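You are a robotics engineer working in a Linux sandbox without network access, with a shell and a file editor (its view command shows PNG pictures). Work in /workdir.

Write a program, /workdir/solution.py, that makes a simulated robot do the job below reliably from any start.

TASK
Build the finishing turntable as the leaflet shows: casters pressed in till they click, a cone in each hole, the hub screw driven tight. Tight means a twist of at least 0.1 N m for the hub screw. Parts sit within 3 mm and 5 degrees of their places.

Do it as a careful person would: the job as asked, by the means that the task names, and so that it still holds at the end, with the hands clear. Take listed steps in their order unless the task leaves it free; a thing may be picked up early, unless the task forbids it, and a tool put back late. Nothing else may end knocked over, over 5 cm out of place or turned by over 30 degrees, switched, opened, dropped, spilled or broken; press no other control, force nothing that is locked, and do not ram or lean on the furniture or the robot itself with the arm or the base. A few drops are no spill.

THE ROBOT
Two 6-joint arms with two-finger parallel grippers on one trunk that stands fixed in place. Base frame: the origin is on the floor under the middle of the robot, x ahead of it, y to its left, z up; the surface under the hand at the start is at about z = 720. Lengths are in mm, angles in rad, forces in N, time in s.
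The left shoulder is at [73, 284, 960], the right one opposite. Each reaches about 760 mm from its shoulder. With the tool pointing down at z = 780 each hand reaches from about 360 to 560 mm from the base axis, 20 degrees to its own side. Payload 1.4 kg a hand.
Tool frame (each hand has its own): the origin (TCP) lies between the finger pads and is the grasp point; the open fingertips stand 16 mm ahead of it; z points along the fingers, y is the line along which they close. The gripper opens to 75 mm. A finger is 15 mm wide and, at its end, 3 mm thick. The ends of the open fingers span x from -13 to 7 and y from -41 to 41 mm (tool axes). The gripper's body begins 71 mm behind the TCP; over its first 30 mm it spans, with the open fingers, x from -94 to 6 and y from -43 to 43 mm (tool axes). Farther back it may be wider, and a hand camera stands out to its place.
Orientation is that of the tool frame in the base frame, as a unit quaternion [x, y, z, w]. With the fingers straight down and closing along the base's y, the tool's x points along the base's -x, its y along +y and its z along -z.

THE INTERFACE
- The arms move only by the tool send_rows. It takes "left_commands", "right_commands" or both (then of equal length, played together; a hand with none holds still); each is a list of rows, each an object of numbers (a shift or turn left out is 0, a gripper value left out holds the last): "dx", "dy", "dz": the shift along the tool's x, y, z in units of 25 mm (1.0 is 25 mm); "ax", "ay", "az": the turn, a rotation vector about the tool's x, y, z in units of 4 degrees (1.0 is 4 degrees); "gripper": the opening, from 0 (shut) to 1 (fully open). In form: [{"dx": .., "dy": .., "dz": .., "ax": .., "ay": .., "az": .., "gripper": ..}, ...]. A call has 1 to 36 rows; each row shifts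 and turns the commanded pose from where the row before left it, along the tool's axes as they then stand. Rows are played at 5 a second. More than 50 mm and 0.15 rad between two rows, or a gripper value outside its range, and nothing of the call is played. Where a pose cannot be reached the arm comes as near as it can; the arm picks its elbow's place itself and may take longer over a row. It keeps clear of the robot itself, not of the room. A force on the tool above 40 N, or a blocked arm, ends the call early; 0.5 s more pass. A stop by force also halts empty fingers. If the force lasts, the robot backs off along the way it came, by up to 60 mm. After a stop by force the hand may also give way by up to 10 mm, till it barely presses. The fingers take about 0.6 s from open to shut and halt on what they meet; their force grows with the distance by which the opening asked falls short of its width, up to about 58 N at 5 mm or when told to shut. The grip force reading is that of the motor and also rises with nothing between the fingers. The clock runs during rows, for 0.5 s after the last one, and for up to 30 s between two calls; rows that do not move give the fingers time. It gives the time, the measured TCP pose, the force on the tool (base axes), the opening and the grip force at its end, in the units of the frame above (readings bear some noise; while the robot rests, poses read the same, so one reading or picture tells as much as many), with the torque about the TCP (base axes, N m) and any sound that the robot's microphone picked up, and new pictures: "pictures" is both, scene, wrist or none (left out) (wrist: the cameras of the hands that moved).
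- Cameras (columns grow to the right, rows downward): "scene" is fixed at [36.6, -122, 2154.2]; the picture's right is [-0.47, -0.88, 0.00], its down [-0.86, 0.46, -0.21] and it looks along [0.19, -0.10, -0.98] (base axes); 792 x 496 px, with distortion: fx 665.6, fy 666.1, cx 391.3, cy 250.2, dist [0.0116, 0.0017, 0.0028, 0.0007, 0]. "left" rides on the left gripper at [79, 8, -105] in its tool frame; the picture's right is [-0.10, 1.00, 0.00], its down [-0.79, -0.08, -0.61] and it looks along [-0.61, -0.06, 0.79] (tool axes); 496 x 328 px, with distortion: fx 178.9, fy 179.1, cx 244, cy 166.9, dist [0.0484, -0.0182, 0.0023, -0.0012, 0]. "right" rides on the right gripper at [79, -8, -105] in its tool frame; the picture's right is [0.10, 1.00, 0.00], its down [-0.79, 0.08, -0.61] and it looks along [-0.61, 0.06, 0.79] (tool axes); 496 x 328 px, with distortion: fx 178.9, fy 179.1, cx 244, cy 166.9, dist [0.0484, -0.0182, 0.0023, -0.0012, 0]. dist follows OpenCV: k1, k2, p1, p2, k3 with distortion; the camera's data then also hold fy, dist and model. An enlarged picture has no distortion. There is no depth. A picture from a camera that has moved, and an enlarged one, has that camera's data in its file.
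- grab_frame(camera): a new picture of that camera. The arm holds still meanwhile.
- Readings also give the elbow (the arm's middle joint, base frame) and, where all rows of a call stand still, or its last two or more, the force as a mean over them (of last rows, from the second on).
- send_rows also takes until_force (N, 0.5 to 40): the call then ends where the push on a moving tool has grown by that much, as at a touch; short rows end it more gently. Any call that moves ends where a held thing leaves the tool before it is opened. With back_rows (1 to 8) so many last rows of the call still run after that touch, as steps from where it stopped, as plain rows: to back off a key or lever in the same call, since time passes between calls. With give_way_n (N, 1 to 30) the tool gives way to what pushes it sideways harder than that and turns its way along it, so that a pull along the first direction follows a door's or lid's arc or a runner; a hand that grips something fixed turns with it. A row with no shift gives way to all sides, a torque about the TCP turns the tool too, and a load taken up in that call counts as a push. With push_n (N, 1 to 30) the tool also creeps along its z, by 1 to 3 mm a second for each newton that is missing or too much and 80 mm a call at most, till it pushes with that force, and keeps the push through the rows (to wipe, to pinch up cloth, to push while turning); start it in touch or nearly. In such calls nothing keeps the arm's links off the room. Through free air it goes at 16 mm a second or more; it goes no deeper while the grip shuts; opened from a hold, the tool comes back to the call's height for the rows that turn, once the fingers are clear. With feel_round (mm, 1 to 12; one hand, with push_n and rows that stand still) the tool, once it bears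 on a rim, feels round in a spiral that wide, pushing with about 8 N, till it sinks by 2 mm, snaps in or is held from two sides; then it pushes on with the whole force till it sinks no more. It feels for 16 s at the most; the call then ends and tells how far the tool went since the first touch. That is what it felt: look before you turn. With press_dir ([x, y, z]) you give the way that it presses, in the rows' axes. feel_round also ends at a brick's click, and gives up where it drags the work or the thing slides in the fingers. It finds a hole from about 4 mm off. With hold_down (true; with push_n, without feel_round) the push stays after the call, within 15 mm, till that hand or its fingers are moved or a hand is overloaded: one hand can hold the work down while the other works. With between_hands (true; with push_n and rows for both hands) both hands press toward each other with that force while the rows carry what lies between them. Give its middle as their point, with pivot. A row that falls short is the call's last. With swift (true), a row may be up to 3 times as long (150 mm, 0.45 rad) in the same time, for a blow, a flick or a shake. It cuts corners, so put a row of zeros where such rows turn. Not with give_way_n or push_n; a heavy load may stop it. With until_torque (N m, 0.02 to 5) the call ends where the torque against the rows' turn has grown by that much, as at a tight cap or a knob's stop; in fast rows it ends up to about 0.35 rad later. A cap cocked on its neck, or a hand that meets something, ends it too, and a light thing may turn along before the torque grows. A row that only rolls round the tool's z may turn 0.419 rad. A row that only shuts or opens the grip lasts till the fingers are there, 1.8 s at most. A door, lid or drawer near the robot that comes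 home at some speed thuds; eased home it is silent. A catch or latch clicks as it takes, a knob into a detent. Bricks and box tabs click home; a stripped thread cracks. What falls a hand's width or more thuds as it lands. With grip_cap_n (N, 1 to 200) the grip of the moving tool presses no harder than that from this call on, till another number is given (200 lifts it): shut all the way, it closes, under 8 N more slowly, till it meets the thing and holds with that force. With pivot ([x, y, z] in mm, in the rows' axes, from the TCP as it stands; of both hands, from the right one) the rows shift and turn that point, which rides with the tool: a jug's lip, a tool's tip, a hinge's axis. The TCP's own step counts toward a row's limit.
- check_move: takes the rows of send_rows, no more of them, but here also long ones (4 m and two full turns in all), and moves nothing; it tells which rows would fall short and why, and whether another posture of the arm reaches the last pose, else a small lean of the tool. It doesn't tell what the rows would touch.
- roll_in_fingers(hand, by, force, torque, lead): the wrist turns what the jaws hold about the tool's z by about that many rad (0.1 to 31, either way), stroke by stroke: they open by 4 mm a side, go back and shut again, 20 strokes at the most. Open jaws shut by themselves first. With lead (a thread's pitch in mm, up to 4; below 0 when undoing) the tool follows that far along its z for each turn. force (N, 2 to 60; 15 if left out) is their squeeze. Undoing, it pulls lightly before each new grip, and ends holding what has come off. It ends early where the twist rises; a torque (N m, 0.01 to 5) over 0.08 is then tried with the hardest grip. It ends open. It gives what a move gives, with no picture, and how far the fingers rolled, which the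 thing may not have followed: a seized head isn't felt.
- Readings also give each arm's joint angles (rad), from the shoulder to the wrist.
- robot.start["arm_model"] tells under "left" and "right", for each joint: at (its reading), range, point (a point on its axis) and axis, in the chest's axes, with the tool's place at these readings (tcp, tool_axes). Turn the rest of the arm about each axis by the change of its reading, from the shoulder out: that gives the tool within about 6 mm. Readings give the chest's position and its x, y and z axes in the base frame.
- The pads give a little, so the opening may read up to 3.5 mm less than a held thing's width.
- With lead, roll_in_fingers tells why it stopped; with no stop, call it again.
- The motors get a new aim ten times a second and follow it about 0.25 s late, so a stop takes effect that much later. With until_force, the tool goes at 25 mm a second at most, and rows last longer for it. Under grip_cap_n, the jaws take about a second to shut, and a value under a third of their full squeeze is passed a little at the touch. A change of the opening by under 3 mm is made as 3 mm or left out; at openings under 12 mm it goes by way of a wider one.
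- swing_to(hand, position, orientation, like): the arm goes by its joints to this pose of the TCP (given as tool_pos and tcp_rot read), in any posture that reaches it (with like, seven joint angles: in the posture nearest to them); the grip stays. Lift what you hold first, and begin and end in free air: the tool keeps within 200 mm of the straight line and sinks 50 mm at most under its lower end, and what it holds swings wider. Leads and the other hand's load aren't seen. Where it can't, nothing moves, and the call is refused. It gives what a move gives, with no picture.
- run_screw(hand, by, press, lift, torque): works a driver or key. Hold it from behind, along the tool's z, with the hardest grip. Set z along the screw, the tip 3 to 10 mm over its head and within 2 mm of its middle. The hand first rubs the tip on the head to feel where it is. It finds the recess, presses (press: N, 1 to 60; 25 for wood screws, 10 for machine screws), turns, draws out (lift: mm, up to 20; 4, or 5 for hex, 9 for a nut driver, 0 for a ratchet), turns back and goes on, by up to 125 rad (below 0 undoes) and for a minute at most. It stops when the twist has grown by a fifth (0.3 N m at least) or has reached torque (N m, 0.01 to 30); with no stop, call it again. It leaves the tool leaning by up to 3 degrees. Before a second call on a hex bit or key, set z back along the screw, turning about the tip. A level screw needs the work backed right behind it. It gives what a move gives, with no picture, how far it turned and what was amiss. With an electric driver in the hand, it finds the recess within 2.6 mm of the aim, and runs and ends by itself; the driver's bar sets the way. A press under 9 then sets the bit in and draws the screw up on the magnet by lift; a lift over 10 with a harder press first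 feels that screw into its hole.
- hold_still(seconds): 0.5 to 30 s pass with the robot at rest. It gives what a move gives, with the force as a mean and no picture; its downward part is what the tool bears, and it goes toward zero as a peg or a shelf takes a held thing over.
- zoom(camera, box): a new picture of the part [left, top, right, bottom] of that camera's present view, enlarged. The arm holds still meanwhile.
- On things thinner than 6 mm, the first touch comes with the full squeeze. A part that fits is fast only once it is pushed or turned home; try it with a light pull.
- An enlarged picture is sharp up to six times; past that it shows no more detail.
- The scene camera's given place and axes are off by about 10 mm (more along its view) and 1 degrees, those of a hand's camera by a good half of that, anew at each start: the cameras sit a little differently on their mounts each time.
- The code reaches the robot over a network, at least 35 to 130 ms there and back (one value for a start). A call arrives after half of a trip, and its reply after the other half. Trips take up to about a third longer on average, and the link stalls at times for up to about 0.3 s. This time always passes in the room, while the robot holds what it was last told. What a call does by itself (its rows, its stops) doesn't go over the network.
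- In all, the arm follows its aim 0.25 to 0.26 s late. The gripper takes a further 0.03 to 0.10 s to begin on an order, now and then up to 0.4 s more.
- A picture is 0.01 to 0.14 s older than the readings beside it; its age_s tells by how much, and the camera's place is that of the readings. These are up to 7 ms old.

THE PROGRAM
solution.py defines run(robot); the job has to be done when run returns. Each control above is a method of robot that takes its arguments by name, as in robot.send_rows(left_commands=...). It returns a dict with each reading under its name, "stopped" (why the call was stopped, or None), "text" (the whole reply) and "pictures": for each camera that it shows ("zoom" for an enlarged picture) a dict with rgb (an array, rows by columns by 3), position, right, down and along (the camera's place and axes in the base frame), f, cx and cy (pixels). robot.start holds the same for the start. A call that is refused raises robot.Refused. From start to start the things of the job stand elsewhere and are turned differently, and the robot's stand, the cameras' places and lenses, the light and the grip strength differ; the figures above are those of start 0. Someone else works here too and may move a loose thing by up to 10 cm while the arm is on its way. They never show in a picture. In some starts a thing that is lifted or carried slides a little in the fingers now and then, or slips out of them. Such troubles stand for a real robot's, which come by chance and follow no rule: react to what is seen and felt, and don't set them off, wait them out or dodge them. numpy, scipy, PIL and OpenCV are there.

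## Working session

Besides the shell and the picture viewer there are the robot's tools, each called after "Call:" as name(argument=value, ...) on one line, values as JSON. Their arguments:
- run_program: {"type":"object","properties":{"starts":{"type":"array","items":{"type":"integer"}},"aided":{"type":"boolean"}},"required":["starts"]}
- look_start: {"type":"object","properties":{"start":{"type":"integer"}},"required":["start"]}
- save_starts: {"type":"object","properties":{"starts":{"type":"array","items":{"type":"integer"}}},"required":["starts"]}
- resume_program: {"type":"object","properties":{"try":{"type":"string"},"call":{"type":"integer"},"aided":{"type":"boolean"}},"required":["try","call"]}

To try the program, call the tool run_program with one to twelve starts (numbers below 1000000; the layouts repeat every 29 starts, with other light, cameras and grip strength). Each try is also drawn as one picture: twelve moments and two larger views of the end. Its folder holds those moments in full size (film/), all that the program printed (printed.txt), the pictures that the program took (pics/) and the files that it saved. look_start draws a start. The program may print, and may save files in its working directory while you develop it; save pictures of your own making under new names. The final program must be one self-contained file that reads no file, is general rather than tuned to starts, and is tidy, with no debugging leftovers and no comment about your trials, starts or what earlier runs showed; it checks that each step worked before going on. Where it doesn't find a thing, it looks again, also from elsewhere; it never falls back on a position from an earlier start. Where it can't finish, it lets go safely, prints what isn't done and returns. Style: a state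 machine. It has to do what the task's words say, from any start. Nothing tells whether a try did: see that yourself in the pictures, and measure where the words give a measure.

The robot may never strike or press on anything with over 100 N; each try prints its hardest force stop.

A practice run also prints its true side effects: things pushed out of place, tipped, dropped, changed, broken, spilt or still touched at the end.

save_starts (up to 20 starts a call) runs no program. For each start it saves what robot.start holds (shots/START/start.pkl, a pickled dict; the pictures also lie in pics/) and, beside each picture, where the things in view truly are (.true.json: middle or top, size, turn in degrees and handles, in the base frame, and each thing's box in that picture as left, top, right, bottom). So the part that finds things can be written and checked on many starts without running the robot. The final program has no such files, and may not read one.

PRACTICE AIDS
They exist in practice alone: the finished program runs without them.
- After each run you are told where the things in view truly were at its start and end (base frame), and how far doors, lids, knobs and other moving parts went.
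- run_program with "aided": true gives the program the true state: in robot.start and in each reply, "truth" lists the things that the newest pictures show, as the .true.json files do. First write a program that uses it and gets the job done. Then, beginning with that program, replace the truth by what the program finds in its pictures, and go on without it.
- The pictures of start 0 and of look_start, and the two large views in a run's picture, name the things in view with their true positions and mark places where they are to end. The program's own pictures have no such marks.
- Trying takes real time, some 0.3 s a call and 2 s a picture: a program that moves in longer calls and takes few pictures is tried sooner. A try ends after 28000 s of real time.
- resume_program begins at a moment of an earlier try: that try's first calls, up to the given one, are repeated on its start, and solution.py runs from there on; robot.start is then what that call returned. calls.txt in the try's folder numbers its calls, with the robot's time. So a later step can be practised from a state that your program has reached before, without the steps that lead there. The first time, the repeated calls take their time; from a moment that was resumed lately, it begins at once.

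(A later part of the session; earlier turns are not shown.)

```bash
cd /workdir && cat src/g_* src/h_*
```

```text
# ---------------------------------------------------------------- moving an arm

class Trouble(Exception):
    """A step didn't work out; the text says what was seen or felt."""


def read_pose(reply, hand):
    T = placed(np.eye(4), reply[f"{hand}_tool_pos"])
    T[:3, :3] = Rotation.from_quat(reply[f"{hand}_tcp_rot"]).as_matrix()
    return T


def row_between(A, B):
    """The row that takes the commanded pose from A to B."""
    step = step_between(np.eye(4), inverse(A) @ B)
    return dict(zip(("ax", "ay", "az", "dx", "dy", "dz"), np.r_[np.degrees(step[:3]) / 4, step[3:] / 25].tolist()))


def eased(span):
    """Fractions of a move that starts and ends gently; span is its length in full-speed rows."""
    count = int(np.ceil(max(1.5 * span, 2.2 * np.sqrt(span), 1)))
    return (1 - np.cos(np.pi * np.arange(1, count + 1) / count)) / 2


def straight(A, B, pace=40.0):
    """Poses, one to a row, on the straight way from A to B."""
    step = step_between(A, B)
    return np.array([nudged(A, part * step) for part in eased(max(length(step[3:]) / pace, length(step[:3]) / 0.12))])


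class Arm:
    """One arm. Friction leaves each joint short of its order by a lag, and a force on the tool bends
    the soft joints; the orders make up for both."""

    LEAST_LAG = np.array([0.008, 0.0055, 0.008, 0.011, 0.013, 0.0125])
    LAG_BY_TORQUE = np.array([0, 0.0018, 0.0012, 0.0045, 0.010, 0])
    DROOP = np.array([0, 0.00055, 0.0002, 0, 0, 0])
    STIFFNESS = np.array([100.0, 100.0, 115.0, 13.0, 13.0, 13.0])
    FULL_OPENING = 75.0
    CARE, JOINT_SETS = np.array([20, 20, 12, 1, 1, 0.6]), grid(*[[0, 1]] * 6)[1:]

    def __init__(self, robot, hand, calibration):
        self.robot, self.hand, self.side, self.calibration = robot, hand, SIDES[hand], calibration
        self.lens = robot.start["pictures"][hand]
        self.held, self.sounds = None, []
        self.read(robot.start)
        self.order, self.anchored = self.q, False

    def read(self, reply):
        self.reply = reply
        self.q = joints_for(self.side, read_pose(reply, self.hand))
        self.opening = reply[f"{self.hand}_grip_width"]
        self.sounds += [reply["heard"]] if reply.get("heard") else []

    def jacobian(self, q, point):
        """How a point (tool axes) turns and shifts with each joint, one joint to a row."""
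        points, axes, tool = joint_frames(self.side, q)
        return np.concatenate([axes, np.cross(axes, carry(tool, np.array([point], float)) - points)], -1)

    def torques(self, q, force, point):
        """Joint torques (N m) that exert a force (base axes) at a point (tool axes)."""
        return 1e-3 * self.jacobian(q, point)[..., 3:] @ force

    def bearing(self, q):
        """Joint torques that bear the held thing."""
        return self.torques(q, [0, 0, self.held.shape.weight], self.held.middle) if self.held else np.zeros(6)

    def strain(self, q):
        """How far the orders must lie from the joints to hold them still, and by how much friction makes them lag."""
        weight, bearing = gravity_torques(*joint_frames(self.side, q)), self.bearing(q)
        return bearing / self.STIFFNESS - self.DROOP * weight, self.LEAST_LAG + self.LAG_BY_TORQUE * abs(weight - bearing)

    def sag(self, q):
        return -self.calibration.values[self.hand][6:12] * self.bearing(q)

    def play(self, q):
        return np.tanh((self.order - q - self.strain(q)[0]) / 0.004)

    def tool(self, q, play=0.0):
        return self.calibration.tool(self.hand, q + self.sag(q), play)

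    @property
    def pose(self):
        return self.tool(self.q, self.play(self.q))

    def joints(self, T):
        q = self.calibration.joints(self.hand, T)
        return q - self.sag(q)

    def swing(self, q):
        T = forward(self.side, q)
        self.read(self.robot.swing_to(hand=self.hand, position=place(T).tolist(), like=np.insert(q, 2, 0).tolist(),
                                      orientation=Rotation.from_matrix(T[:3, :3]).as_quat().tolist()))
        self.order, self.anchored = q, True

    def anchor(self):
        """Make the robot's commanded pose known again after a call that ended by touch."""
        if not self.anchored:
            self.swing(self.q + self.strain(self.q)[0])

    def rows(self, orders):
        rows, last = [], self.order
        for order in orders:
            step = step_between(forward(self.side, last), forward(self.side, order))
            count = int(max(length(step[3:]) / 47, length(step[:3]) / 0.143)) + 1
            poses = forward(self.side, np.linspace(last, order, count + 1))
            rows += [row_between(A, B) for A, B in zip(poses, poses[1:])]
            last = order
        return rows

    def send(self, orders, opening=None):
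        """Play joint orders, one to a row."""
        orders = np.clip(orders, JOINT_LOW, JOINT_HIGH)
        rows = self.rows(orders)
        if opening is not None:
            rows[0]["gripper"] = float(np.clip(opening / self.FULL_OPENING, 0, 1))
        for first in range(0, len(rows), 36):
            self.read(self.robot.send_rows(**{f"{self.hand}_commands": rows[first:first + 36]}))
            reasons = [value for key, value in self.reply.items() if value and (key == "stopped" or "out of reach" in key)]
            if reasons:
                self.order, self.anchored = self.q, False
                raise Trouble(f"the {self.hand} arm was stopped: {reasons[0]}")
        self.order = orders[-1]

    def orders_along(self, path):
        """Orders that take the joints truly along a path of joint angles."""
        slack, first = self.calibration.slack(self.hand), self.strain(self.q)[0]
        held, order, orders = self.q - slack * self.play(self.q), self.order - first, []
        for q, strain, lag in zip(path, *self.strain(np.array(path))):
            moving, sense = abs(q - held) > 0.0006, np.sign(q - held)
            if not orders:
                orders.append(np.where(moving, held + 0.8 * (lag + slack) * sense, order) + first)
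            order, held = np.where(moving, q + (lag + slack) * sense, order), np.where(moving, q, held)
            orders.append(order + strain)
        return orders

    def follow(self, path, opening=None, still=2):
        self.anchor()
        orders = self.orders_along(path)
        self.send(orders + orders[-1:] * still, opening)

    def move(self, T, pace=40.0, opening=None, still=2):
        self.follow(self.joints(straight(self.pose, T, pace)), opening, still)

    def rest(self, rows=1, opening=None):
        self.anchor()
        self.send([self.order] * rows, opening)

    def relax(self):
        """Take the strain out of the joints where they stand."""
        self.anchor()
        self.send([self.q + self.strain(self.q)[0]] * 2)

    def miss(self, T, point):
        return step_between(self.pose @ shift(*point), T @ shift(*point)) * self.CARE

    def nudge(self, T, point, rows=1):
        """Bring a point of the tool toward its place in the pose T by a small move of those joints that do it best."""
        miss, J = self.miss(T, point), self.jacobian(self.q, point) * self.CARE
        options = self.JOINT_SETS[:, :, None] * J
        steps = np.linalg.solve(options @ options.transpose(0, 2, 1) + 200 * np.eye(6), options @ miss[:, None])[..., 0]
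        strain, lag = self.strain(self.q)
        gap = self.order - self.q - strain
        taut = gap * np.sign(steps) > 0.55 * lag
        scatter = self.JOINT_SETS * length(J) * (np.where(taut, 0.001, 0.0025) + 0.12 * abs(steps))
        best = (length(steps @ J - miss) ** 2 + length(scatter) ** 2).argmin()
        step, sense = steps[best] / max(abs(steps[best]).max() / 0.045, 1), np.sign(steps[best]) * self.JOINT_SETS[best]
        start = self.q + strain + np.where(taut[best] | (sense == 0), gap.clip(-1.7 * lag, 1.7 * lag), 0.8 * lag * sense)
        ramp_up = start + np.outer(np.linspace(0, 1, rows)[:-1], step)
        self.send([*ramp_up, start + step + 0.3 * lag * sense] + [start + step] * 3)

    def settle(self, T, point=(0, 0, 0), tolerance=0.6, rounds=5):
        """Nudge till the point is in its place; gives the miss that is left."""
        for _ in range(rounds):
            if length(self.miss(T, point)) < tolerance:
                break
            self.nudge(T, point)
        return length(self.miss(T, point))

    def press(self, force, point, seconds=1.0):
        """Push with a force (base axes) at a point of the tool that already bears on something."""
        strain = self.torques(self.q, np.array(force, float), point) / self.STIFFNESS
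        self.send(self.order + np.outer(np.r_[eased(5 * seconds / 1.5), 1], strain))

    def look(self, target, radius):
        """An enlarged picture of the surroundings of a point."""
        camera = self.pose @ inverse(self.calibration.tool_in_camera(self.hand))
        local = carry(inverse(camera), np.array([target], float))[0]
        size = np.array(self.lens["rgb"].shape[1::-1])
        half = np.clip(self.lens["f"] * radius / local[2], size[1] / 12, size[1] / 2) * size / size[1]
        middle = np.clip(local[:2] / local[2] * self.lens["f"] + [self.lens["cx"], self.lens["cy"]], half, size - half)
        return self.picture(np.r_[middle - half, middle + half])

    def picture(self, box):
        picture = self.robot.zoom(camera=self.hand, box=[float(edge) for edge in box])["pictures"]["zoom"]
        q = joints_for(self.side, picture_pose(picture) @ inverse(self.calibration.nominal[self.hand]))
        view = View(picture, self.hand, q + self.sag(q), self.play(q), self.opening)
        self.calibration.locate(view)
        return view
# ---------------------------------------------------------------- what lies where

class Thing:
    def __init__(self, shape, pose):
        self.shape, self.pose = shape, pose

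    @property
    def middle(self):
        return carry(self.pose, self.shape.middle)[0]

    def hulls(self):
        return self.shape.hulls(self.pose)

    def distance(self, points):
        return self.shape.distance(carry(inverse(self.pose), points))


class Raster:
    """A square grid over the table; rows run along x and columns along y."""

    LOW, HIGH = np.array([100.0, -880.0]), np.array([900.0, 720.0])

    def __init__(self, cell):
        self.cell = cell
        self.shape = tuple(((self.HIGH - self.LOW) / cell).astype(int))

    def points(self, z):
        return grid(*[low + self.cell * np.arange(n) for low, n in zip(self.LOW, self.shape)], [z]).reshape(self.shape + (3,))

    def index(self, points):
        cells = np.clip(np.rint((points[..., :2] - self.LOW) / self.cell), 0, np.array(self.shape) - 1).astype(int)
        return cells[..., 0], cells[..., 1]

    def fill(self, image, points, value):
        corners = np.rint((points[:, 1::-1] - self.LOW[::-1]) / self.cell * 8).astype(np.int32)
        return cv2.fillConvexPoly(image, cv2.convexHull(corners), float(value), shift=3)

    def seen_from(self, view, image, z):
        """The image, laid out level at height z, as the view's camera would see it."""
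        axes = np.array([[0, self.cell, self.LOW[0]], [self.cell, 0, self.LOW[1]], [0, 0, z]]) - np.outer(view.eye, [0, 0, 1])
        lens = np.array([[view.focal, 0, view.centre[0]], [0, view.focal, view.centre[1]], [0, 0, 1]])
        return cv2.warpPerspective(image, lens @ view.pose[:3, :3].T @ axes, view.rgb.shape[1::-1], flags=cv2.INTER_NEAREST)


FINE, COARSE = Raster(1.0), Raster(4.0)


def disc(radius):
    return cv2.getStructuringElement(cv2.MORPH_ELLIPSE, (2 * int(round(radius)) + 1,) * 2)


def from_above(views, z, colour):
    """For each cell of the coarse raster at height z: how well it is seen, and the vote for a colour."""
    points = COARSE.points(z)
    seen, votes = np.zeros(COARSE.shape), np.zeros(COARSE.shape)
    for view in views:
        uv, scale = view.project(points), view.scale(points)
        weight = view.open_at(uv) * (scale < 50) * np.minimum(scale, 1.5) * unit(view.eye - points)[..., 2] ** 4
        seen += weight
        votes += weight * sample(view.colours()[..., colour].copy(), uv)
    return seen, votes / np.maximum(seen, 1e-9)


class Scene:
    """The wooden things and the driver (fixtures), the loose parts, and the parts already fitted."""

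    SHELF = ((-200, -600, 826), (184, 600, 915))

    def __init__(self):
        self.fixtures, self.loose, self.fitted, self.arms = {}, [], [], {}
        self.ground = np.full(FINE.shape, TABLE, np.float32)
        self.crowded, self.clutter = np.zeros(COARSE.shape, bool), np.full(COARSE.shape, TABLE)
        self.wall = Raster.LOW[1]

    def distance(self, points, skip=()):
        """How far points are from everything but the things to skip; exact only up to 50 mm."""
        nearest = np.minimum.reduce([points[..., 2] - self.clutter[COARSE.index(points)], points[..., 1] - self.wall,
                                     box_distance(points, *self.SHELF)])
        low, high = points.reshape(-1, 3).min(0), points.reshape(-1, 3).max(0)
        for thing in [*self.fixtures.values(), *self.loose, *self.fitted, *self.arms.values()]:
            middle, reach = thing.middle, thing.shape.extent + 50
            if thing not in skip and box_distance(middle, low, high) < reach:
                close = ((points - middle) ** 2).sum(-1) < reach ** 2
                nearest[close] = np.minimum(nearest[close], thing.distance(points[close]))
        return nearest

    def set_fixture(self, shape, pose):
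        """Note a fixture's pose, and lay out anew the heights at which parts can rest."""
        self.fixtures[shape] = Thing(shape, pose)
        self.ground[:] = TABLE
        for thing in sorted(self.fixtures.values(), key=lambda thing: thing.middle[2]):
            thing.shape.emboss(self.ground, thing.pose)

    def covered(self, things, margin):
        """The cells of the coarse raster that lie under these things or within a margin of them."""
        mask = np.zeros(COARSE.shape, np.uint8)
        for hull in (hull for thing in things for hull in thing.hulls()):
            COARSE.fill(mask, hull, 1)
        return cv2.dilate(mask, disc(margin / COARSE.cell)) > 0

    def map_clutter(self, views):
        """Mark as crowded all that is neither table nor kit: the floor, the wall, the leaflet and other kits.
        The deeper in such a patch, the taller it may be."""
        seen, brown = from_above(views, TABLE + 5, BROWN)
        foreign = (((brown < 0.35) | (seen < 0.01)) & ~self.covered(self.fixtures.values(), 12)).astype(np.uint8)
        broad = cv2.morphologyEx(foreign, cv2.MORPH_OPEN, disc(6))
        self.crowded = cv2.morphologyEx(broad, cv2.MORPH_CLOSE, disc(10)) > 0
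        self.crowded &= ~self.covered(self.fixtures.values(), 12)
        near, far = COARSE.index(np.array([[290, 0], [560, 0]]))[0]
        standing = self.crowded.astype(np.uint8)
        standing[:near] = standing[near]
        depth = COARSE.cell * cv2.distanceTransform(standing, cv2.DIST_L2, 5)
        self.clutter = TABLE + np.minimum(45 * cv2.dilate(standing, disc(1)) + 2 * depth, 300)
        self.wall = COARSE.LOW[1] + COARSE.cell * np.median(standing[near:far].argmin(1)) - 75

    def ground_at(self, points):
        return self.ground[FINE.index(points)]

    def dropped(self, solid, spots):
        """Poses of a part let down onto the ground; a spot is its middle's x and y, its heading and its tilt."""
        poses = leaning(np.c_[spots[:, :2], np.zeros(len(spots))], spots[:, 2], spots[:, 3]) @ shift(z=-solid.height / 2)
        skin = carry(poses, solid.skin)
        poses[:, 2, 3] += (self.ground_at(skin) - skin[..., 2]).max(1)
        return poses

    def holes(self):
        plates = [thing for thing in self.fixtures.values() if isinstance(thing.shape, Plate)]
        spots = [carry(t.pose, np.array([(x, y, 0) for x, y, *_ in [*t.shape.holes, *t.shape.pillars]])) for t in plates]
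        return np.concatenate(spots + [np.zeros((0, 3))])[:, :2]
```

```bash
cd /workdir && cat src/i_* src/j_*
```

```text
# ---------------------------------------------------------------- finding the small parts

class Evidence:
    """What one view says for and against a part at each pixel, given the fixtures."""

    ODD = WOOD + 1

    def __init__(self, view, scene):
        self.view = view
        plates = [thing for thing in scene.fixtures.values() if isinstance(thing.shape, Plate)]
        maps = view.colours([thing.hulls()[:1] for thing in plates])
        self.floor = np.full(view.rgb.shape[:2], TABLE, np.float32)
        for z in np.r_[np.arange(TABLE + 3, 800, 3), np.arange(800, min(view.eye[2] - 20, scene.ground.max()), 10)]:
            self.floor[FINE.seen_from(view, scene.ground, z) >= z] = z
        plain = np.maximum(maps[..., BARE], maps[..., WOOD] * (1 - maps[..., STEEL]) * (1 - maps[..., YELLOW]))
        self.votes = np.dstack([2 * maps - 1, 0.3 - 0.4 * plain])
        self.free = view.clear.copy()
        self.free[:2], self.free[-2:], self.free[:, :2], self.free[:, -2:] = 0, 0, 0, 0
        for thing in scene.fixtures.values():
            self.explain(thing.hulls()[1:] if thing in plates else thing.hulls(), 2.0)
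        for thing in scene.fitted:
            self.explain(thing.hulls())

    def explain(self, hulls, margin=1.0):
        """Pixels within these outlines no longer speak for or against another part."""
        for hull in hulls:
            scale = self.view.scale(hull.mean(0))
            if scale < 50:
                self.free[cv2.dilate(self.view.paint(self.view.blank(), [hull]), disc(margin * scale)) > 0] = 0

    def sees(self, point, slack=0.0):
        uv = self.view.project(point)
        return bool(self.view.scale(point) < 50 and (uv > -slack).all() and (uv < self.view.size + slack).all())

    def worth(self, point):
        """How well this view shows a point."""
        column, row = np.clip(self.view.project(point), 0, self.view.size - 1).astype(int)
        shown = self.sees(point, -15 * self.view.scale(point)) and self.view.clear[row, column] and self.floor[row, column] < point[2] + 5
        return self.view.scale(point) * unit(self.view.eye - point)[2] * (1.0 if shown else 0.3)

    def weigh(self, solid, poses):
        """The area (mm2) that speaks for each of many poses less that against it, and the area that tells."""
        view = self.view
        eyes = carry(inverse(poses), view.eye[None])[:, 0]
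        back = unit(eyes - solid.middle)
        facing = back @ solid.normals.T
        local = carry(inverse(view.pose) @ poses, solid.points)
        uv = local[..., :2] * (view.focal / np.maximum(local[..., 2:], 1)) + view.centre
        column, row = np.moveaxis(np.clip(uv + 0.5, 0, view.size - 1).astype(int), -1, 0)
        height = poses[:, 2, :3] @ solid.points.T + poses[:, 2, 3:]
        weight = np.maximum(facing, 0) * solid.areas_seen(eyes) * self.free[row, column] * (height > self.floor[row, column] - 2)
        votes = self.votes[row, column, solid.colours]
        if solid.metal:
            mirrored = 2 * facing * (poses[:, 2, :3] @ solid.normals.T) - (poses[:, 2, :3] * back).sum(1)[:, None]
            dim, odd = (mirrored < 0.2) & (solid.colours != DARK), self.votes[row, column, self.ODD]
            votes = np.where(dim, np.maximum(odd, 0.5 * votes) / 0.4, np.maximum(votes, 2 * odd - 0.9))
            weight = weight * np.where(dim, 0.4, 1)
        return (weight * votes).sum(-1), weight.sum(-1)

    def seeds(self, colour):
        """Points on the ground under unexplained patches of a colour."""
        patches = ((self.votes[..., colour] > -0.2) & (self.free > 0)).astype(np.uint8)
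        patches = cv2.morphologyEx(patches, cv2.MORPH_CLOSE, disc(1))
        count, labels, stats, middles = cv2.connectedComponentsWithStats(patches)
        for label in range(1, count):
            pixels = np.argwhere(labels == label)[:, ::-1] if stats[label, 4] >= 6 else None
            if pixels is None:
                continue
            points = self.view.at_height(pixels, self.floor[labels == label][:, None] + 12)
            area = len(pixels) / self.view.scale(points.mean(0)) ** 2
            if 20 < area < 3500:
                cells = np.unique(np.rint((points - points.mean(0))[:, :2] / 30), axis=0, return_inverse=True)[1].ravel()
                for cell in np.nonzero(np.bincount(cells) > len(points) * min(150 / area, 0.3))[0]:
                    yield points[cells == cell].mean(0)

    def halo(self, thing):
        """The share of a part's surroundings that has the part's colour too."""
        scale = self.view.scale(thing.middle)
        inside = self.view.paint(self.view.blank(), thing.hulls())
        around = (cv2.dilate(inside, disc(6 * scale)) > cv2.dilate(inside, disc(2.5 * scale))) & (self.free > 0)
        return (self.votes[..., thing.shape.colour][around] > 0).sum(), around.sum()


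class Guess(Thing):
    """A part's likeliest pose near a point. Its gain is the area that speaks for it, edges included,
    and its agreement that area's share of the whole."""

    RESTING, PROPPED = spread_matrix((0.3, 0.3, 15), (3, 3, 1)), spread_matrix(12, 3)

    def __init__(self, solid, seed, scene, evidence):
        evidence = sorted((e for e in evidence if e.sees(seed, 10)), key=lambda e: -e.worth(seed))
        self.shape, self.scene, self.evidence, self.gain, self.agreement = solid, scene, evidence[:4], 0.0, 0.0
        level = np.ptp(scene.ground_at(seed + np.r_[ring(solid.extent / 2, 0, 12), ring(0.8 * solid.extent, 0, 20)])) < 2
        tilts = solid.rests if level else sorted({*solid.rests, *range(20, 180, 28)})
        turns = np.concatenate([grid([0] if tilt % 180 == 0 else range(0, 360, 30), [tilt]) for tilt in tilts])
        holes = scene.holes()
        starts = [np.array([*hole, 0, 0]) for hole in holes[length(holes - seed[:2]) < 25]]
        spots = np.array([self.centred(seed, *turned) for turned in turns] + starts)
        gains = self.rate(scene.dropped(solid, spots))[0]
        if gains.max() > 0:
            order = [k for k in np.argsort(-gains) if (gains[spots[:, 3] == spots[k, 3]] > gains[k]).sum() < 3]
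            chosen = {*order[:6], *np.nonzero(spots[:, 3] % 180 == 0)[0]}
            self.gain, self.pose, self.edge_gain = max((self.polish(spots[k], level) for k in chosen), key=lambda trial: trial[0])
            self.review()

    def centred(self, seed, heading, tilt):
        """The spot at which a part so turned has its bulk on the seed's line of sight."""
        pose = self.scene.dropped(self.shape, np.array([[*seed[:2], heading, tilt]]))[0]
        bulk, middle = carry(pose, np.r_[self.shape.bulk, self.shape.middle])
        sight = np.mean([(e.view.eye - seed) / (e.view.eye - seed)[2] for e in self.evidence], axis=0)
        return np.r_[(seed + sight * (bulk[2] - seed[2]) + middle - bulk)[:2], heading, tilt]

    def rate(self, poses):
        gain, area, total = np.zeros(len(poses)), np.zeros(len(poses)), 1e-9
        for evidence in self.evidence:
            weight = min(evidence.view.scale(place(poses[0])), 3.0)
            more, seen = evidence.weigh(self.shape, poses)
            gain, area, total = gain + weight * more, area + weight * seen, total + weight
        resting = abs(tilt_of(poses)[:, None] - self.shape.rests).min(1) < 2
        return (gain - np.where(resting, 0, 0.06) * area) / total, area / total

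    def polish(self, spot, level):
        """Improve a spot by colour and then by edges; gives the gain, the pose and the edges' part of the gain."""
        moves = np.r_[np.zeros((1, 4)), np.diag([1, 1, 4, 0 if level else 3]), np.diag([-1, -1, -4, 0 if level else -3])]
        for size in (4, 4, 4, 2, 2, 2, 1, 1, 1):
            gains = self.rate(self.scene.dropped(self.shape, spot + size * moves))[0]
            spot = spot + size * moves[gains.argmax()]
        prior = self.RESTING if spot[3] in self.shape.rests else self.PROPPED
        fit = fit_pose(self.shape, self.scene.dropped(self.shape, spot[None])[0], [e.view for e in self.evidence[:2]], prior,
                       (2.5, 1.5, 1.0))
        edge_gain = 5 * fit.count * (fit.support - 0.35)
        return self.rate(fit.pose[None])[0][0] + edge_gain, fit.pose, edge_gain

    def review(self):
        (gain,), (area,) = self.rate(self.pose[None])
        alike, around = np.sum([evidence.halo(self) for evidence in self.evidence] + [(0, 1)], 0)
        self.gain = gain + min(self.edge_gain, max(gain, 0)) - area * 1.5 * max(alike / around - 0.1, 0)
        self.agreement = self.gain / (area + 0.015 * self.shape.areas.sum())


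def relocate(scene, part, view, span=9.0):
    """Fit a part anew in a view that may show it some millimetres off. Gives its pose, the share of it
    that is in sight, and how far that share agrees with the picture."""
    evidence, solid = Evidence(view, scene), part.shape
    across = np.linspace(-span, span, 15)
    offsets = grid(across, across, [0]) @ view.pose[:3, :3].T
    poses = shift(*offsets.T) @ part.pose
    gain, area = evidence.weigh(solid, poses)
    whole = solid.areas.sum() / 4
    merit = gain / whole + edge_score(solid.edges(view, part.pose), poses, view, 1.0) - 0.1 * (length(offsets) / span) ** 2
    if np.median(area) < 0.25 * whole:
        return part.pose, 0.0, 1.0
    pose = fit_pose(solid, poses[merit.argmax()], [view], spread_matrix((1, 1, 8), (3, 3, 1.5)), (1.8, 1.2, 0.8, 0.6), part.pose).pose
    (gain,), (area,) = evidence.weigh(solid, pose[None])
    return pose, area / whole, gain / (area + 1)


def find_parts(scene, evidence, wanted, near=None, radius=np.inf):
    """The parts that best explain the views, at most so many of each kind as wanted."""
    guesses, found = [], []
    for colour in {solid.colour for solid in wanted}:
        seeds = []
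        for seed in (seed for e in evidence for seed in e.seeds(colour)):
            if (near is None or length((seed - near)[:2]) < radius) and not scene.crowded[COARSE.index(seed)] \
                    and all(length((seed - other)[:2]) > 9 for other in seeds):
                seeds.append(seed)
        guesses += [Guess(solid, seed, scene, evidence) for seed in seeds for solid in wanted if solid.colour == colour]
    while True:
        guesses = [guess for guess in guesses
                   if guess.agreement > 0.15 and wanted[guess.shape] > sum(part.shape is guess.shape for part in found)]
        if not guesses:
            return found
        best = max(guesses, key=lambda guess: guess.gain * guess.agreement)
        found.append(best)
        for one in best.evidence:
            one.explain(best.hulls())
        guesses = [guess for guess in guesses if best.distance(guess.middle[None])[0] > 3]
        for guess in guesses:
            if length(guess.middle - best.middle) < 80:
                guess.review()
# ---------------------------------------------------------------- finding ways for an arm

class Pilot(Arm):
    """An arm that keeps clear of what the scene holds."""

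    def __init__(self, robot, hand, calibration, scene):
        super().__init__(robot, hand, calibration)
        self.scene = scene
        self.parked = joints_for(self.side, hand_pose([300, 370 * self.side, 1060], 0, 20))

    def forearm(self, q):
        points = joint_frames(self.side, q)[0]
        return points[..., 3:4, :] + (points[..., 2:3, :] - points[..., 3:4, :]) * np.linspace(0, 1, 6)[:, None]

    def note_place(self):
        """Enter this arm in the scene, for the other one to keep clear of."""
        hand = np.array([[-12, 0, -15, 50], [-44, 0, -80, 85], [-44, 0, -170, 50], [80, 0, -115, 35]], float)
        spheres = [np.c_[carry(self.pose, hand[:, :3]), hand[:, 3]], np.c_[self.forearm(self.q), np.full(6, 50)]]
        if self.held:
            spheres.append(np.c_[carry(self.pose @ self.held.pose, self.held.shape.spheres[:, :3]), self.held.shape.spheres[:, 3]])
        self.scene.arms[self.hand] = Thing(Balls(np.concatenate(spheres)), np.eye(4))

    def gaps(self, q, opening, skip=(), held=None):
        """How far each piece of the hand, the forearm and a held thing is from anything else, at joint angles (n x 6)."""
        spheres, skip = FINGERS.spheres(opening), [*skip, self.scene.arms.get(self.hand)]
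        spheres[:, 3] += 0.04 * (FINGERS.TIP - spheres[:, 2])
        if held:
            spheres = np.r_[spheres, np.c_[carry(held.pose, held.shape.spheres[:, :3]), held.shape.spheres[:, 3]]]
        hand = self.scene.distance(carry(self.tool(q), spheres[:, :3]), skip) - spheres[:, 3]
        return np.c_[hand, self.scene.distance(self.forearm(q), skip) - 45]

    def clearance(self, q, opening, held=None):
        return self.gaps(q, opening, held=held).min(-1)

    def reaches(self, T, room=0.06):
        """Joint angles for poses, and which of them are truly within reach."""
        q = self.joints(T)
        return q, (joint_room(q) > room) & (length(place(self.tool(q)) - place(T)) < 1.0)

    def between(self, a, b):
        step = step_between(forward(self.side, a), forward(self.side, b))
        span = max(length(step[3:]) / 42, length(step[:3]) / 0.125, abs(b - a).max() / 0.125)
        return a + eased(span)[:, None] * (b - a)

    def escapes(self, q, height):
        """Paths from joint angles to a pose that much higher: straight up, or also drawn in or out."""
        T = self.tool(q)
        inward = unit((shoulder(self.side) - place(T)) * [1, 1, 0])
        for drift in (0 * inward, 0.3 * inward, [0.3, 0, 0], 0.7 * inward, [0.7, 0, -0.2], inward - [0, 0, 0.3]):
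            path, fine = self.reaches(straight(T, shift(*height * (drift + np.array([0, 0, 1]))) @ T), 0.0)
            if fine.all():
                yield path
        yield np.array([q])

    def route(self, goal, opening):
        """The lowest way to the goal's joint angles that keeps clear, and by how much it does."""
        ends = np.array([self.q, goal])
        tight, spots = self.clearance(ends, opening, self.held), place(self.tool(ends))

        def spare(path):
            dense = np.concatenate([path, (path[1:] + path[:-1]) / 2])
            gone = length(place(self.tool(dense))[:, None] - spots)
            needed = np.minimum((np.minimum(tight, 30) - 3 + 0.2 * np.maximum(gone - 25, 0)).min(1), 25)
            return (self.clearance(dense, opening, self.held) - needed).min()

        def first_clear(paths):
            best = None
            for path in paths:
                trial = path, spare(path)
                best = trial if best is None or trial[1] > best[1] else best
                if best[1] >= 0:
                    break
            return best

        def by_level(level):
            up, down = (first_clear(self.escapes(q, level - z))[0] if level > z + 10 else np.array([q])
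                        for q, z in zip(ends, spots[:, 2]))
            return np.concatenate([up[len(up) < 2:], self.between(up[-1], down[-1]), down[-2::-1], [goal]])

        return first_clear(by_level(level) for level in [0, *range(810, 1200, 45)])

    def travel(self, goal, opening=None):
        """Go round all obstacles to the goal's joint angles."""
        path, spare = self.route(goal, max(self.opening, opening or 0))
        if spare < -15:
            raise Trouble(f"the {self.hand} arm has no clear way")
        self.follow(path, opening)
        self.note_place()

    def park(self):
        if abs(self.q - self.parked).max() > 0.1:
            self.travel(self.parked)

    def viewpoint(self, target, distance, slant=25.0, unlike=(), apart=40.0, margin=25.0, skip=()):
        """Joint angles and cost of the best pose to see a point from about that far and at that slant from
        the vertical, if possible from another direction than the views that it should be unlike."""
        bearing = np.degrees(np.arctan2(*(target - shoulder(self.side))[1::-1]))
        yaw, pitch, stretch = grid(bearing + np.arange(-100, 101, 20), np.arange(-25, 66, 10), [1, 1.3, 1.7, 2.3]).T
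        T = hand_pose(np.zeros(3), yaw, pitch)
        camera = place(inverse(self.calibration.tool_in_camera(self.hand)))
        sight = T[:, :3, :3] @ [-0.26, 0, 0.966]
        T = placed(T, target - sight * distance * stretch[:, None] - T[:, :3, :3] @ camera)
        q, fine = self.reaches(T)
        cost = abs(np.degrees(np.arccos(np.minimum(-sight[:, 2], 1))) - slant) / 15 + 2.5 * np.log(stretch) + 0.4 * abs(q - self.q).max(1)
        for view in unlike:
            cost += np.maximum(apart - np.degrees(np.arccos(np.clip(sight @ unit(target - view.eye), -1, 1))), 0) / 7
        for k in [k for k in np.argsort(cost) if fine[k]][:60]:
            line = target - sight[k] * np.arange(35, distance * stretch[k] - 20, 12)[:, None]
            if self.scene.distance(line, [*skip, self.scene.arms.get(self.hand)]).min() > 8 \
                    and self.clearance(q[k:k + 1], self.opening, held=self.held)[0] > margin:
                return q[k], cost[k]
        return None, np.inf

    def look(self, target, radius):
        """An enlarged picture in which what the hand holds is masked."""
        view = super().look(target, radius)
        if self.held:
            view.paint(view.clear, self.held.shape.hulls(view.tool @ self.held.pose), 0)
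        return view
```

```bash
cd /workdir && cat src/k_* src/l_* exp/common.py dev/rec.py
```

```text
# ---------------------------------------------------------------- taking and placing parts

def heading_of(T):
    return np.degrees(np.arctan2(T[..., 1, 2], T[..., 0, 2]))


def levelled(T):
    """The same turned part's pose, spun about its own axis so that its y is level."""
    return leaning(place(T), heading_of(T), tilt_of(T))


def spun(poses, angles):
    return (poses[..., None, :, :] @ turn(2, np.radians(angles))).reshape(-1, 4, 4)


def ways_round(pose):
    """Poses that look the same as a part's pose, and whose y is about level."""
    if tilt_of(pose) % 180 < 12 or tilt_of(pose) > 168:
        return spun(levelled(pose), np.arange(0, 360, 15))
    return spun(levelled(pose), np.add.outer([0, 180], [-24, -12, 0, 12, 24]).ravel())


class Transfer:
    """A way for an arm to move a part: the tool's poses at which it takes it and sets it down,
    the part's pose in the fingers, their opening before they shut, and the cost of it all."""

    def __init__(self, arm, cost, grasp, taking, setting, opening):
        self.arm, self.cost, self.grasp, self.taking, self.setting, self.opening = arm, cost, grasp, taking, setting, opening


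class Hand(Pilot):
    """An arm that takes parts and sets them in."""

    PADS = np.array([[-1, 11, 0], [-1, 12.8, 1], [-3.5, 13, 2], [1.8, 13, 2]])
    RELEASE = 9.0

    def grasps(self, shape):
        """A part's possible poses in the fingers, and the cost of the place on the pads (x, z, cost) that each uses."""
        pad, height, lean = grid(range(len(self.PADS)), shape.grips, np.arange(-180, 180, 5)).T
        x, z, cost = self.PADS[pad.astype(int)].T
        return shift(x, 0, z) @ inverse(hand_pose(np.zeros(3), 0, lean)) @ shift(z=-height), cost

    def ease(self, T, opening, skip=(), lift=30.0):
        """The cost of working at tool poses: infinite out of reach, and high close to anything."""
        cost = np.full(len(T), np.inf)
        some = np.nonzero((T[:, 2, 2] < -0.45) & (abs(T[:, 2, 1]) < 0.5))[0]
        some = some[joint_room(joints_for(self.side, T[some])) > -0.08]
        q, fine = self.reaches(T[some], 0.05)
        fine &= self.reaches(raised(T[some], lift), 0.03)[1]
        if fine.any():
            q, some = q[fine], some[fine]
            gaps = self.gaps(q, opening, skip)
            slant = np.degrees(np.arccos(np.minimum(-T[some, 2, 2], 1)))
            cost[some] = (0.004 * (np.maximum(6 - gaps, 0) ** 2).sum(1) + 12 * np.maximum(0.8 - gaps.min(1), 0)
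                          + (slant / 25) ** 2 * np.where(T[some, 2, 0] < 0, 1.3, 1) + 25 * T[some, 2, 1] ** 2
                          + 12 * np.maximum(0.3 - joint_room(q), 0) + 0.3 * q[:, 5] ** 2 + 2 * (q[:, 4] - np.pi / 2) ** 2)
        return cost

    def best_poses(self, poses, grasps, opening, skip, lift=30.0):
        """For each grasp the best tool pose with the part at one of the poses, and its cost."""
        T = poses @ inverse(grasps)[:, None]
        cost = self.ease(T.reshape(-1, 4, 4), opening, skip, lift).reshape(T.shape[:2])
        return T[np.arange(len(T)), cost.argmin(1)], cost.min(1)

    def takings(self, part):
        """The grasps by which this hand can take a part: costs, grasps, tool poses and openings."""
        grasps, cost = self.grasps(part.shape)
        poses, found = ways_round(part.pose), []
        if part.shape is SLEEVE:
            poses = np.r_[poses, ways_round(part.pose @ shift(z=SLEEVE.height) @ turn(1, np.pi))]
        for spare, narrow in ((14, 0.0), (7, 2.0)):
            T, more = self.best_poses(poses, grasps, part.shape.width + spare, [part])
            found.append((cost + more + narrow, grasps, T, np.full(len(T), part.shape.width + spare)))
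        columns = [np.concatenate(column) for column in zip(*found)]
        return [column[columns[0] < 45] for column in columns]

    def transfer(self, part, takings, goals, lift=30.0):
        """The best way to bring a part to one of the goal poses, or None."""
        cost, grasps, T, openings = takings
        if not len(cost):
            return None
        setting, more = self.best_poses(goals, grasps, part.shape.width + self.RELEASE, [part], lift)
        k = (cost + more).argmin()
        return Transfer(self, cost[k] + more[k], grasps[k], T[k], setting[k], openings[k]) if more[k] < 45 else None

    def inspect(self, slack=1.0):
        """Measure where the held part sits in the fingers; it may have slid by about the slack (mm)."""
        held = self.held
        view = Arm.look(self, carry(self.pose, held.middle[None])[0], 0.65 * held.shape.extent + 14)
        prior = spread_matrix((1, 2 * slack, 10), (1.5 * slack, 0.7, slack), view.tool[:3, :3])
        fit = fit_pose(held.shape, view.tool @ held.pose, [view], prior, (2.5 * slack, 1.5, 1.0, 0.6))
        held.pose = inverse(view.tool) @ fit.pose
        return fit.support

    def close_on(self, part, T):
        """From just above a part, go down to the tool pose, shut the fingers and lift it."""
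        grasp = inverse(T) @ part.pose
        self.move(raised(T, 3), 15)
        for _ in range(2):
            self.settle(T, (0, 0, 12), 1.0, 4)
            view = self.look(part.middle, 0.65 * part.shape.extent + 14)
            part.pose, shown, agreement = relocate(self.scene, part, view)
            print("relocate", shown, agreement)
            seen = placed(T, place(T) + part.middle - carry(T @ grasp, part.shape.middle)[0])
            T, miss = seen, (place(seen) - place(self.pose)) @ T[:3, :3]
            if length(miss * [1, 0.6, 1]) < 1.8:
                break
        self.rest(3, 0)
        if abs(self.opening + 1.5 - part.shape.width) > 3:
            raise Trouble(f"the fingers shut to {self.opening} mm on the {part.shape.name}")
        pose = inverse(self.pose) @ part.pose
        grip = carry(pose, np.array([[0, 0, part.shape.grips[0]]]))[0]
        axis = unit(pose[:3, 2] * [1, 0, 1])
        squared = nudged(np.eye(4), np.r_[np.cross(pose[:3, 2], axis), 0, 0, 0])
        self.held = Thing(part.shape, shift(*grip * [1, 0, 1]) @ squared @ shift(*-grip) @ pose)

    def upright_at(self, seat):
        """The tool pose, turned as little as can be, at which the held part has the seat's place and axis."""
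        part = self.pose @ self.held.pose
        return placed(nudged(part, np.r_[np.cross(part[:3, 2], seat[:3, 2]), 0, 0, 0]), place(seat)) @ inverse(self.held.pose)

    @property
    def foot(self):
        return place(self.pose @ self.held.pose)

    def let_go(self):
        """Open a little without stirring the part, and rise from it; gives the part as it was left."""
        self.relax()
        part = Thing(self.held.shape, self.pose @ self.held.pose)
        self.rest(3, part.shape.width + self.RELEASE)
        self.held = None
        return part
# ---------------------------------------------------------------- the robot at its table

class Cell:
    """Both arms and all that they know of the table."""

    STATIONS = ((300, 380, -3), (420, 300, 8), (500, 380, 20), (500, 130, 20), (390, 80, 13), (300, 150, -2))
    STATION_HEIGHT, TILES = 1005, ((28, 0, 244, 143), (244, 0, 460, 143))
    HOLED = (BASE, PLATTER, CASTER_TRAY, CONE_TRAY)

    def __init__(self, robot):
        start = robot.start
        self.robot, self.scene = robot, Scene()
        self.calibration = Calibration({hand: inverse(read_pose(start, hand)) @ picture_pose(start["pictures"][hand])
                                        for hand in SIDES})
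        self.arms = {hand: Hand(robot, hand, self.calibration, self.scene) for hand in SIDES}
        self.survey = []

    def other(self, arm):
        return self.arms["left" if arm.hand == "right" else "right"]

    def sweep(self, height=0.0):
        """Pictures of the whole table from high above it."""
        views = []
        for arm in self.arms.values():
            self.other(arm).park()
            for x, y, pitch in self.STATIONS:
                pose = hand_pose([x, y * arm.side, self.STATION_HEIGHT + height], 0, pitch)
                arm.follow(arm.between(arm.q, joints_for(arm.side, pose)), arm.FULL_OPENING)
                views += [arm.picture(tile) for tile in self.TILES]
            arm.park()
        return views

    def view_of(self, arm, target, distance, radius, opening=None, **wishes):
        """A picture of a point from a well-chosen place, or None if the arm has none."""
        q = arm.viewpoint(target, distance, **wishes)[0]
        if q is None:
            return None
        arm.travel(q, opening)
        return arm.look(target, radius)

    def calibrate(self, views):
        """Learn the arms' errors from the plates that these views show, and place those plates in the scene."""
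        calibration = self.calibration
        self.survey += views
        for view in views:
            calibration.locate(view)
            holes = find_holes(view, TABLE + 18)
            for plate in self.HOLED:
                fit = find_plate(plate, view, holes, TABLE)
                if fit:
                    calibration.add(view, plate, fit)
        calibration.solve()
        for view in self.survey:
            calibration.locate(view)
        for plate, spot in calibration.latest.items():
            self.scene.set_fixture(plate, calibration.spots[spot])

    def place_fixtures(self):
        """Find the trays and the driver in the survey, and map what else stands about."""
        scene = self.scene
        for tray in (CASTER_TRAY, CONE_TRAY, HUB_TRAY):
            if tray not in self.calibration.latest:
                scene.fixtures.pop(tray, None)
                pose = find_board(tray, self.survey, scene.covered(scene.fixtures.values(), 4))
                if pose is not None:
                    scene.set_fixture(tray, pose)
        for shape, pose in zip((BLOCK, DRIVER), find_driver(self.survey) or ()):
            scene.set_fixture(shape, pose)
        scene.map_clutter(self.survey)

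    def study_base(self):
        """Look at the base with both hands from several sides, which ties the arms to each other."""
        target = carry(self.scene.fixtures[BASE].pose, BASE.hole(0)[None] * [0, 0, 1])[0]
        for arm in self.arms.values():
            views = []
            for slant, opening in ((30, 42), (30, 20), (45, 68), (10, 75)):
                view = self.view_of(arm, target, 320, 125, opening, slant=slant, unlike=views, margin=60)
                views += [view] if view else []
            arm.park()
            self.calibration.find_fingers(arm.hand, views)
            self.calibrate(views)
NAMES={'painting cone':CONE,'ball caster':CASTER,'bronze sleeve':SLEEVE,'hub washer':WASHER}
SHAPES={s.name:s for s in (BASE,PLATTER,CASTER_TRAY,CONE_TRAY,HUB_TRAY,BLOCK,DRIVER,*KIT)}
def save_cell(c,name='cell.pkl'):
    cal=c.calibration; sc=c.scene; L=lambda ts:[(t.shape.name,t.pose) for t in ts]
    _pk.dump((cal.values,cal.fingers,cal.nominal,L(sc.fixtures.values()),L(sc.loose),L(sc.fitted),sc.crowded,sc.clutter,sc.wall),open(name,'wb'))
def setup(robot):
    c=Cell(robot); t0=_time.process_time()
    for a in c.arms.values(): a.swing(a.parked); a.note_place()
    c.calibrate(c.sweep()); c.place_fixtures(); print('swept',robot.t,_time.process_time()-t0,[s.name for s in c.scene.fixtures])
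    c.study_base(); c.place_fixtures(); cal=c.calibration
    G=np.array([step_between(cal.spots[s],cal.camera(h,q,pl)@Z) for h,q,pl,s,Z,I in cal.sightings])
    print('calibrated',robot.t,_time.process_time()-t0,[(h[0],s) for h,q,pl,s,Z,I in cal.sightings].__repr__().translate({ord(k):None for k in "(',) "}),np.degrees(G[:,:3]).std(0),G[:,3:].std(0),'wall',c.scene.wall,len(c.scene.fixtures))
    for v in c.survey: keep('survey',v)
    save_cell(c); return c
def truth_frame(c,truth):
    t={t['name']:t for t in truth}; A=np.array([complex(*t['turntable '+n]['centre'][:2]) for n in('base','platter')])
    B=np.array([complex(*place(c.scene.fixtures[s].pose)[:2]) for s in(BASE,PLATTER)]); f=(B[1]-B[0])/(A[1]-A[0])
    return shift(B[0].real,B[0].imag)@turn(2,np.angle(f))@shift(-A[0].real,-A[0].imag)
def resumed(robot,run):
    now=robot.start
    with open(f'/workdir/runs/{run}/log.pkl','rb') as f: robot.start=_pk.load(f)[2]
    c=Cell(robot); cal=c.calibration; sc=c.scene
    cal.values,cal.fingers,_,fx,lo,fi,sc.crowded,sc.clutter,sc.wall=_pk.load(open(f'/workdir/runs/{run}/cell.pkl','rb'))
    for n,T in fx: sc.set_fixture(SHAPES[n],T)
    for a in c.arms.values(): a.read(now); a.order=a.q; a.note_place()
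    return c
# ---- development harness
import pickle as _pk, sys as _sys, time as _time, traceback as _tb
np.set_printoptions(precision=2, suppress=True, linewidth=200)
class Recorder:
    def __init__(s, robot):
        s._r = robot; s.Refused = robot.Refused; s.start = robot.start; s.n = 0; s.t = 0.0; s.truth = robot.start.get('truth')
        s._f = open('log.pkl', 'wb'); _pk.dump(('start', {}, robot.start), s._f)
    def __getattr__(s, name):
        fn = getattr(s._r, name)
        def call(**k):
            try: r = fn(**k)
            except s.Refused as e:
                _pk.dump((name, k, str(e)), s._f); s._f.flush(); print('REFUSED', name, e); raise
            s.n += 1; s.t = r.get('time_s', s.t); s.last = r
            if 'truth' in r and r['truth']: s.truth = r['truth']
            d = dict(r)
            if 'pictures' in d: d['pictures'] = {c: dict(p, rgb=cv2.imencode('.png', p['rgb'])[1]) for c, p in r['pictures'].items()}
            _pk.dump((name, k, d), s._f); s._f.flush()
            return r
        return call
def extra(reply):
    keys=('time_s','left_','right_','chest','truth')
    return ' | '.join(l for l in reply['text'].split('\n') if not l.startswith(keys))
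def keep(tag, view, **more):
    with open('views.pkl','ab') as f:
        _pk.dump((tag, dict(rgb=cv2.imencode('.png', view.rgb)[1], f=view.focal, cx=view.centre[0], cy=view.centre[1]), view.hand, view.q, view.play, view.opening, view.pose, view.tool, more), f)
def run(robot):
    _sys.stdout=open('out.txt','w',buffering=1)
    robot=Recorder(robot)
    try: go(robot)
    except Exception: _tb.print_exc(file=_sys.stdout)
```

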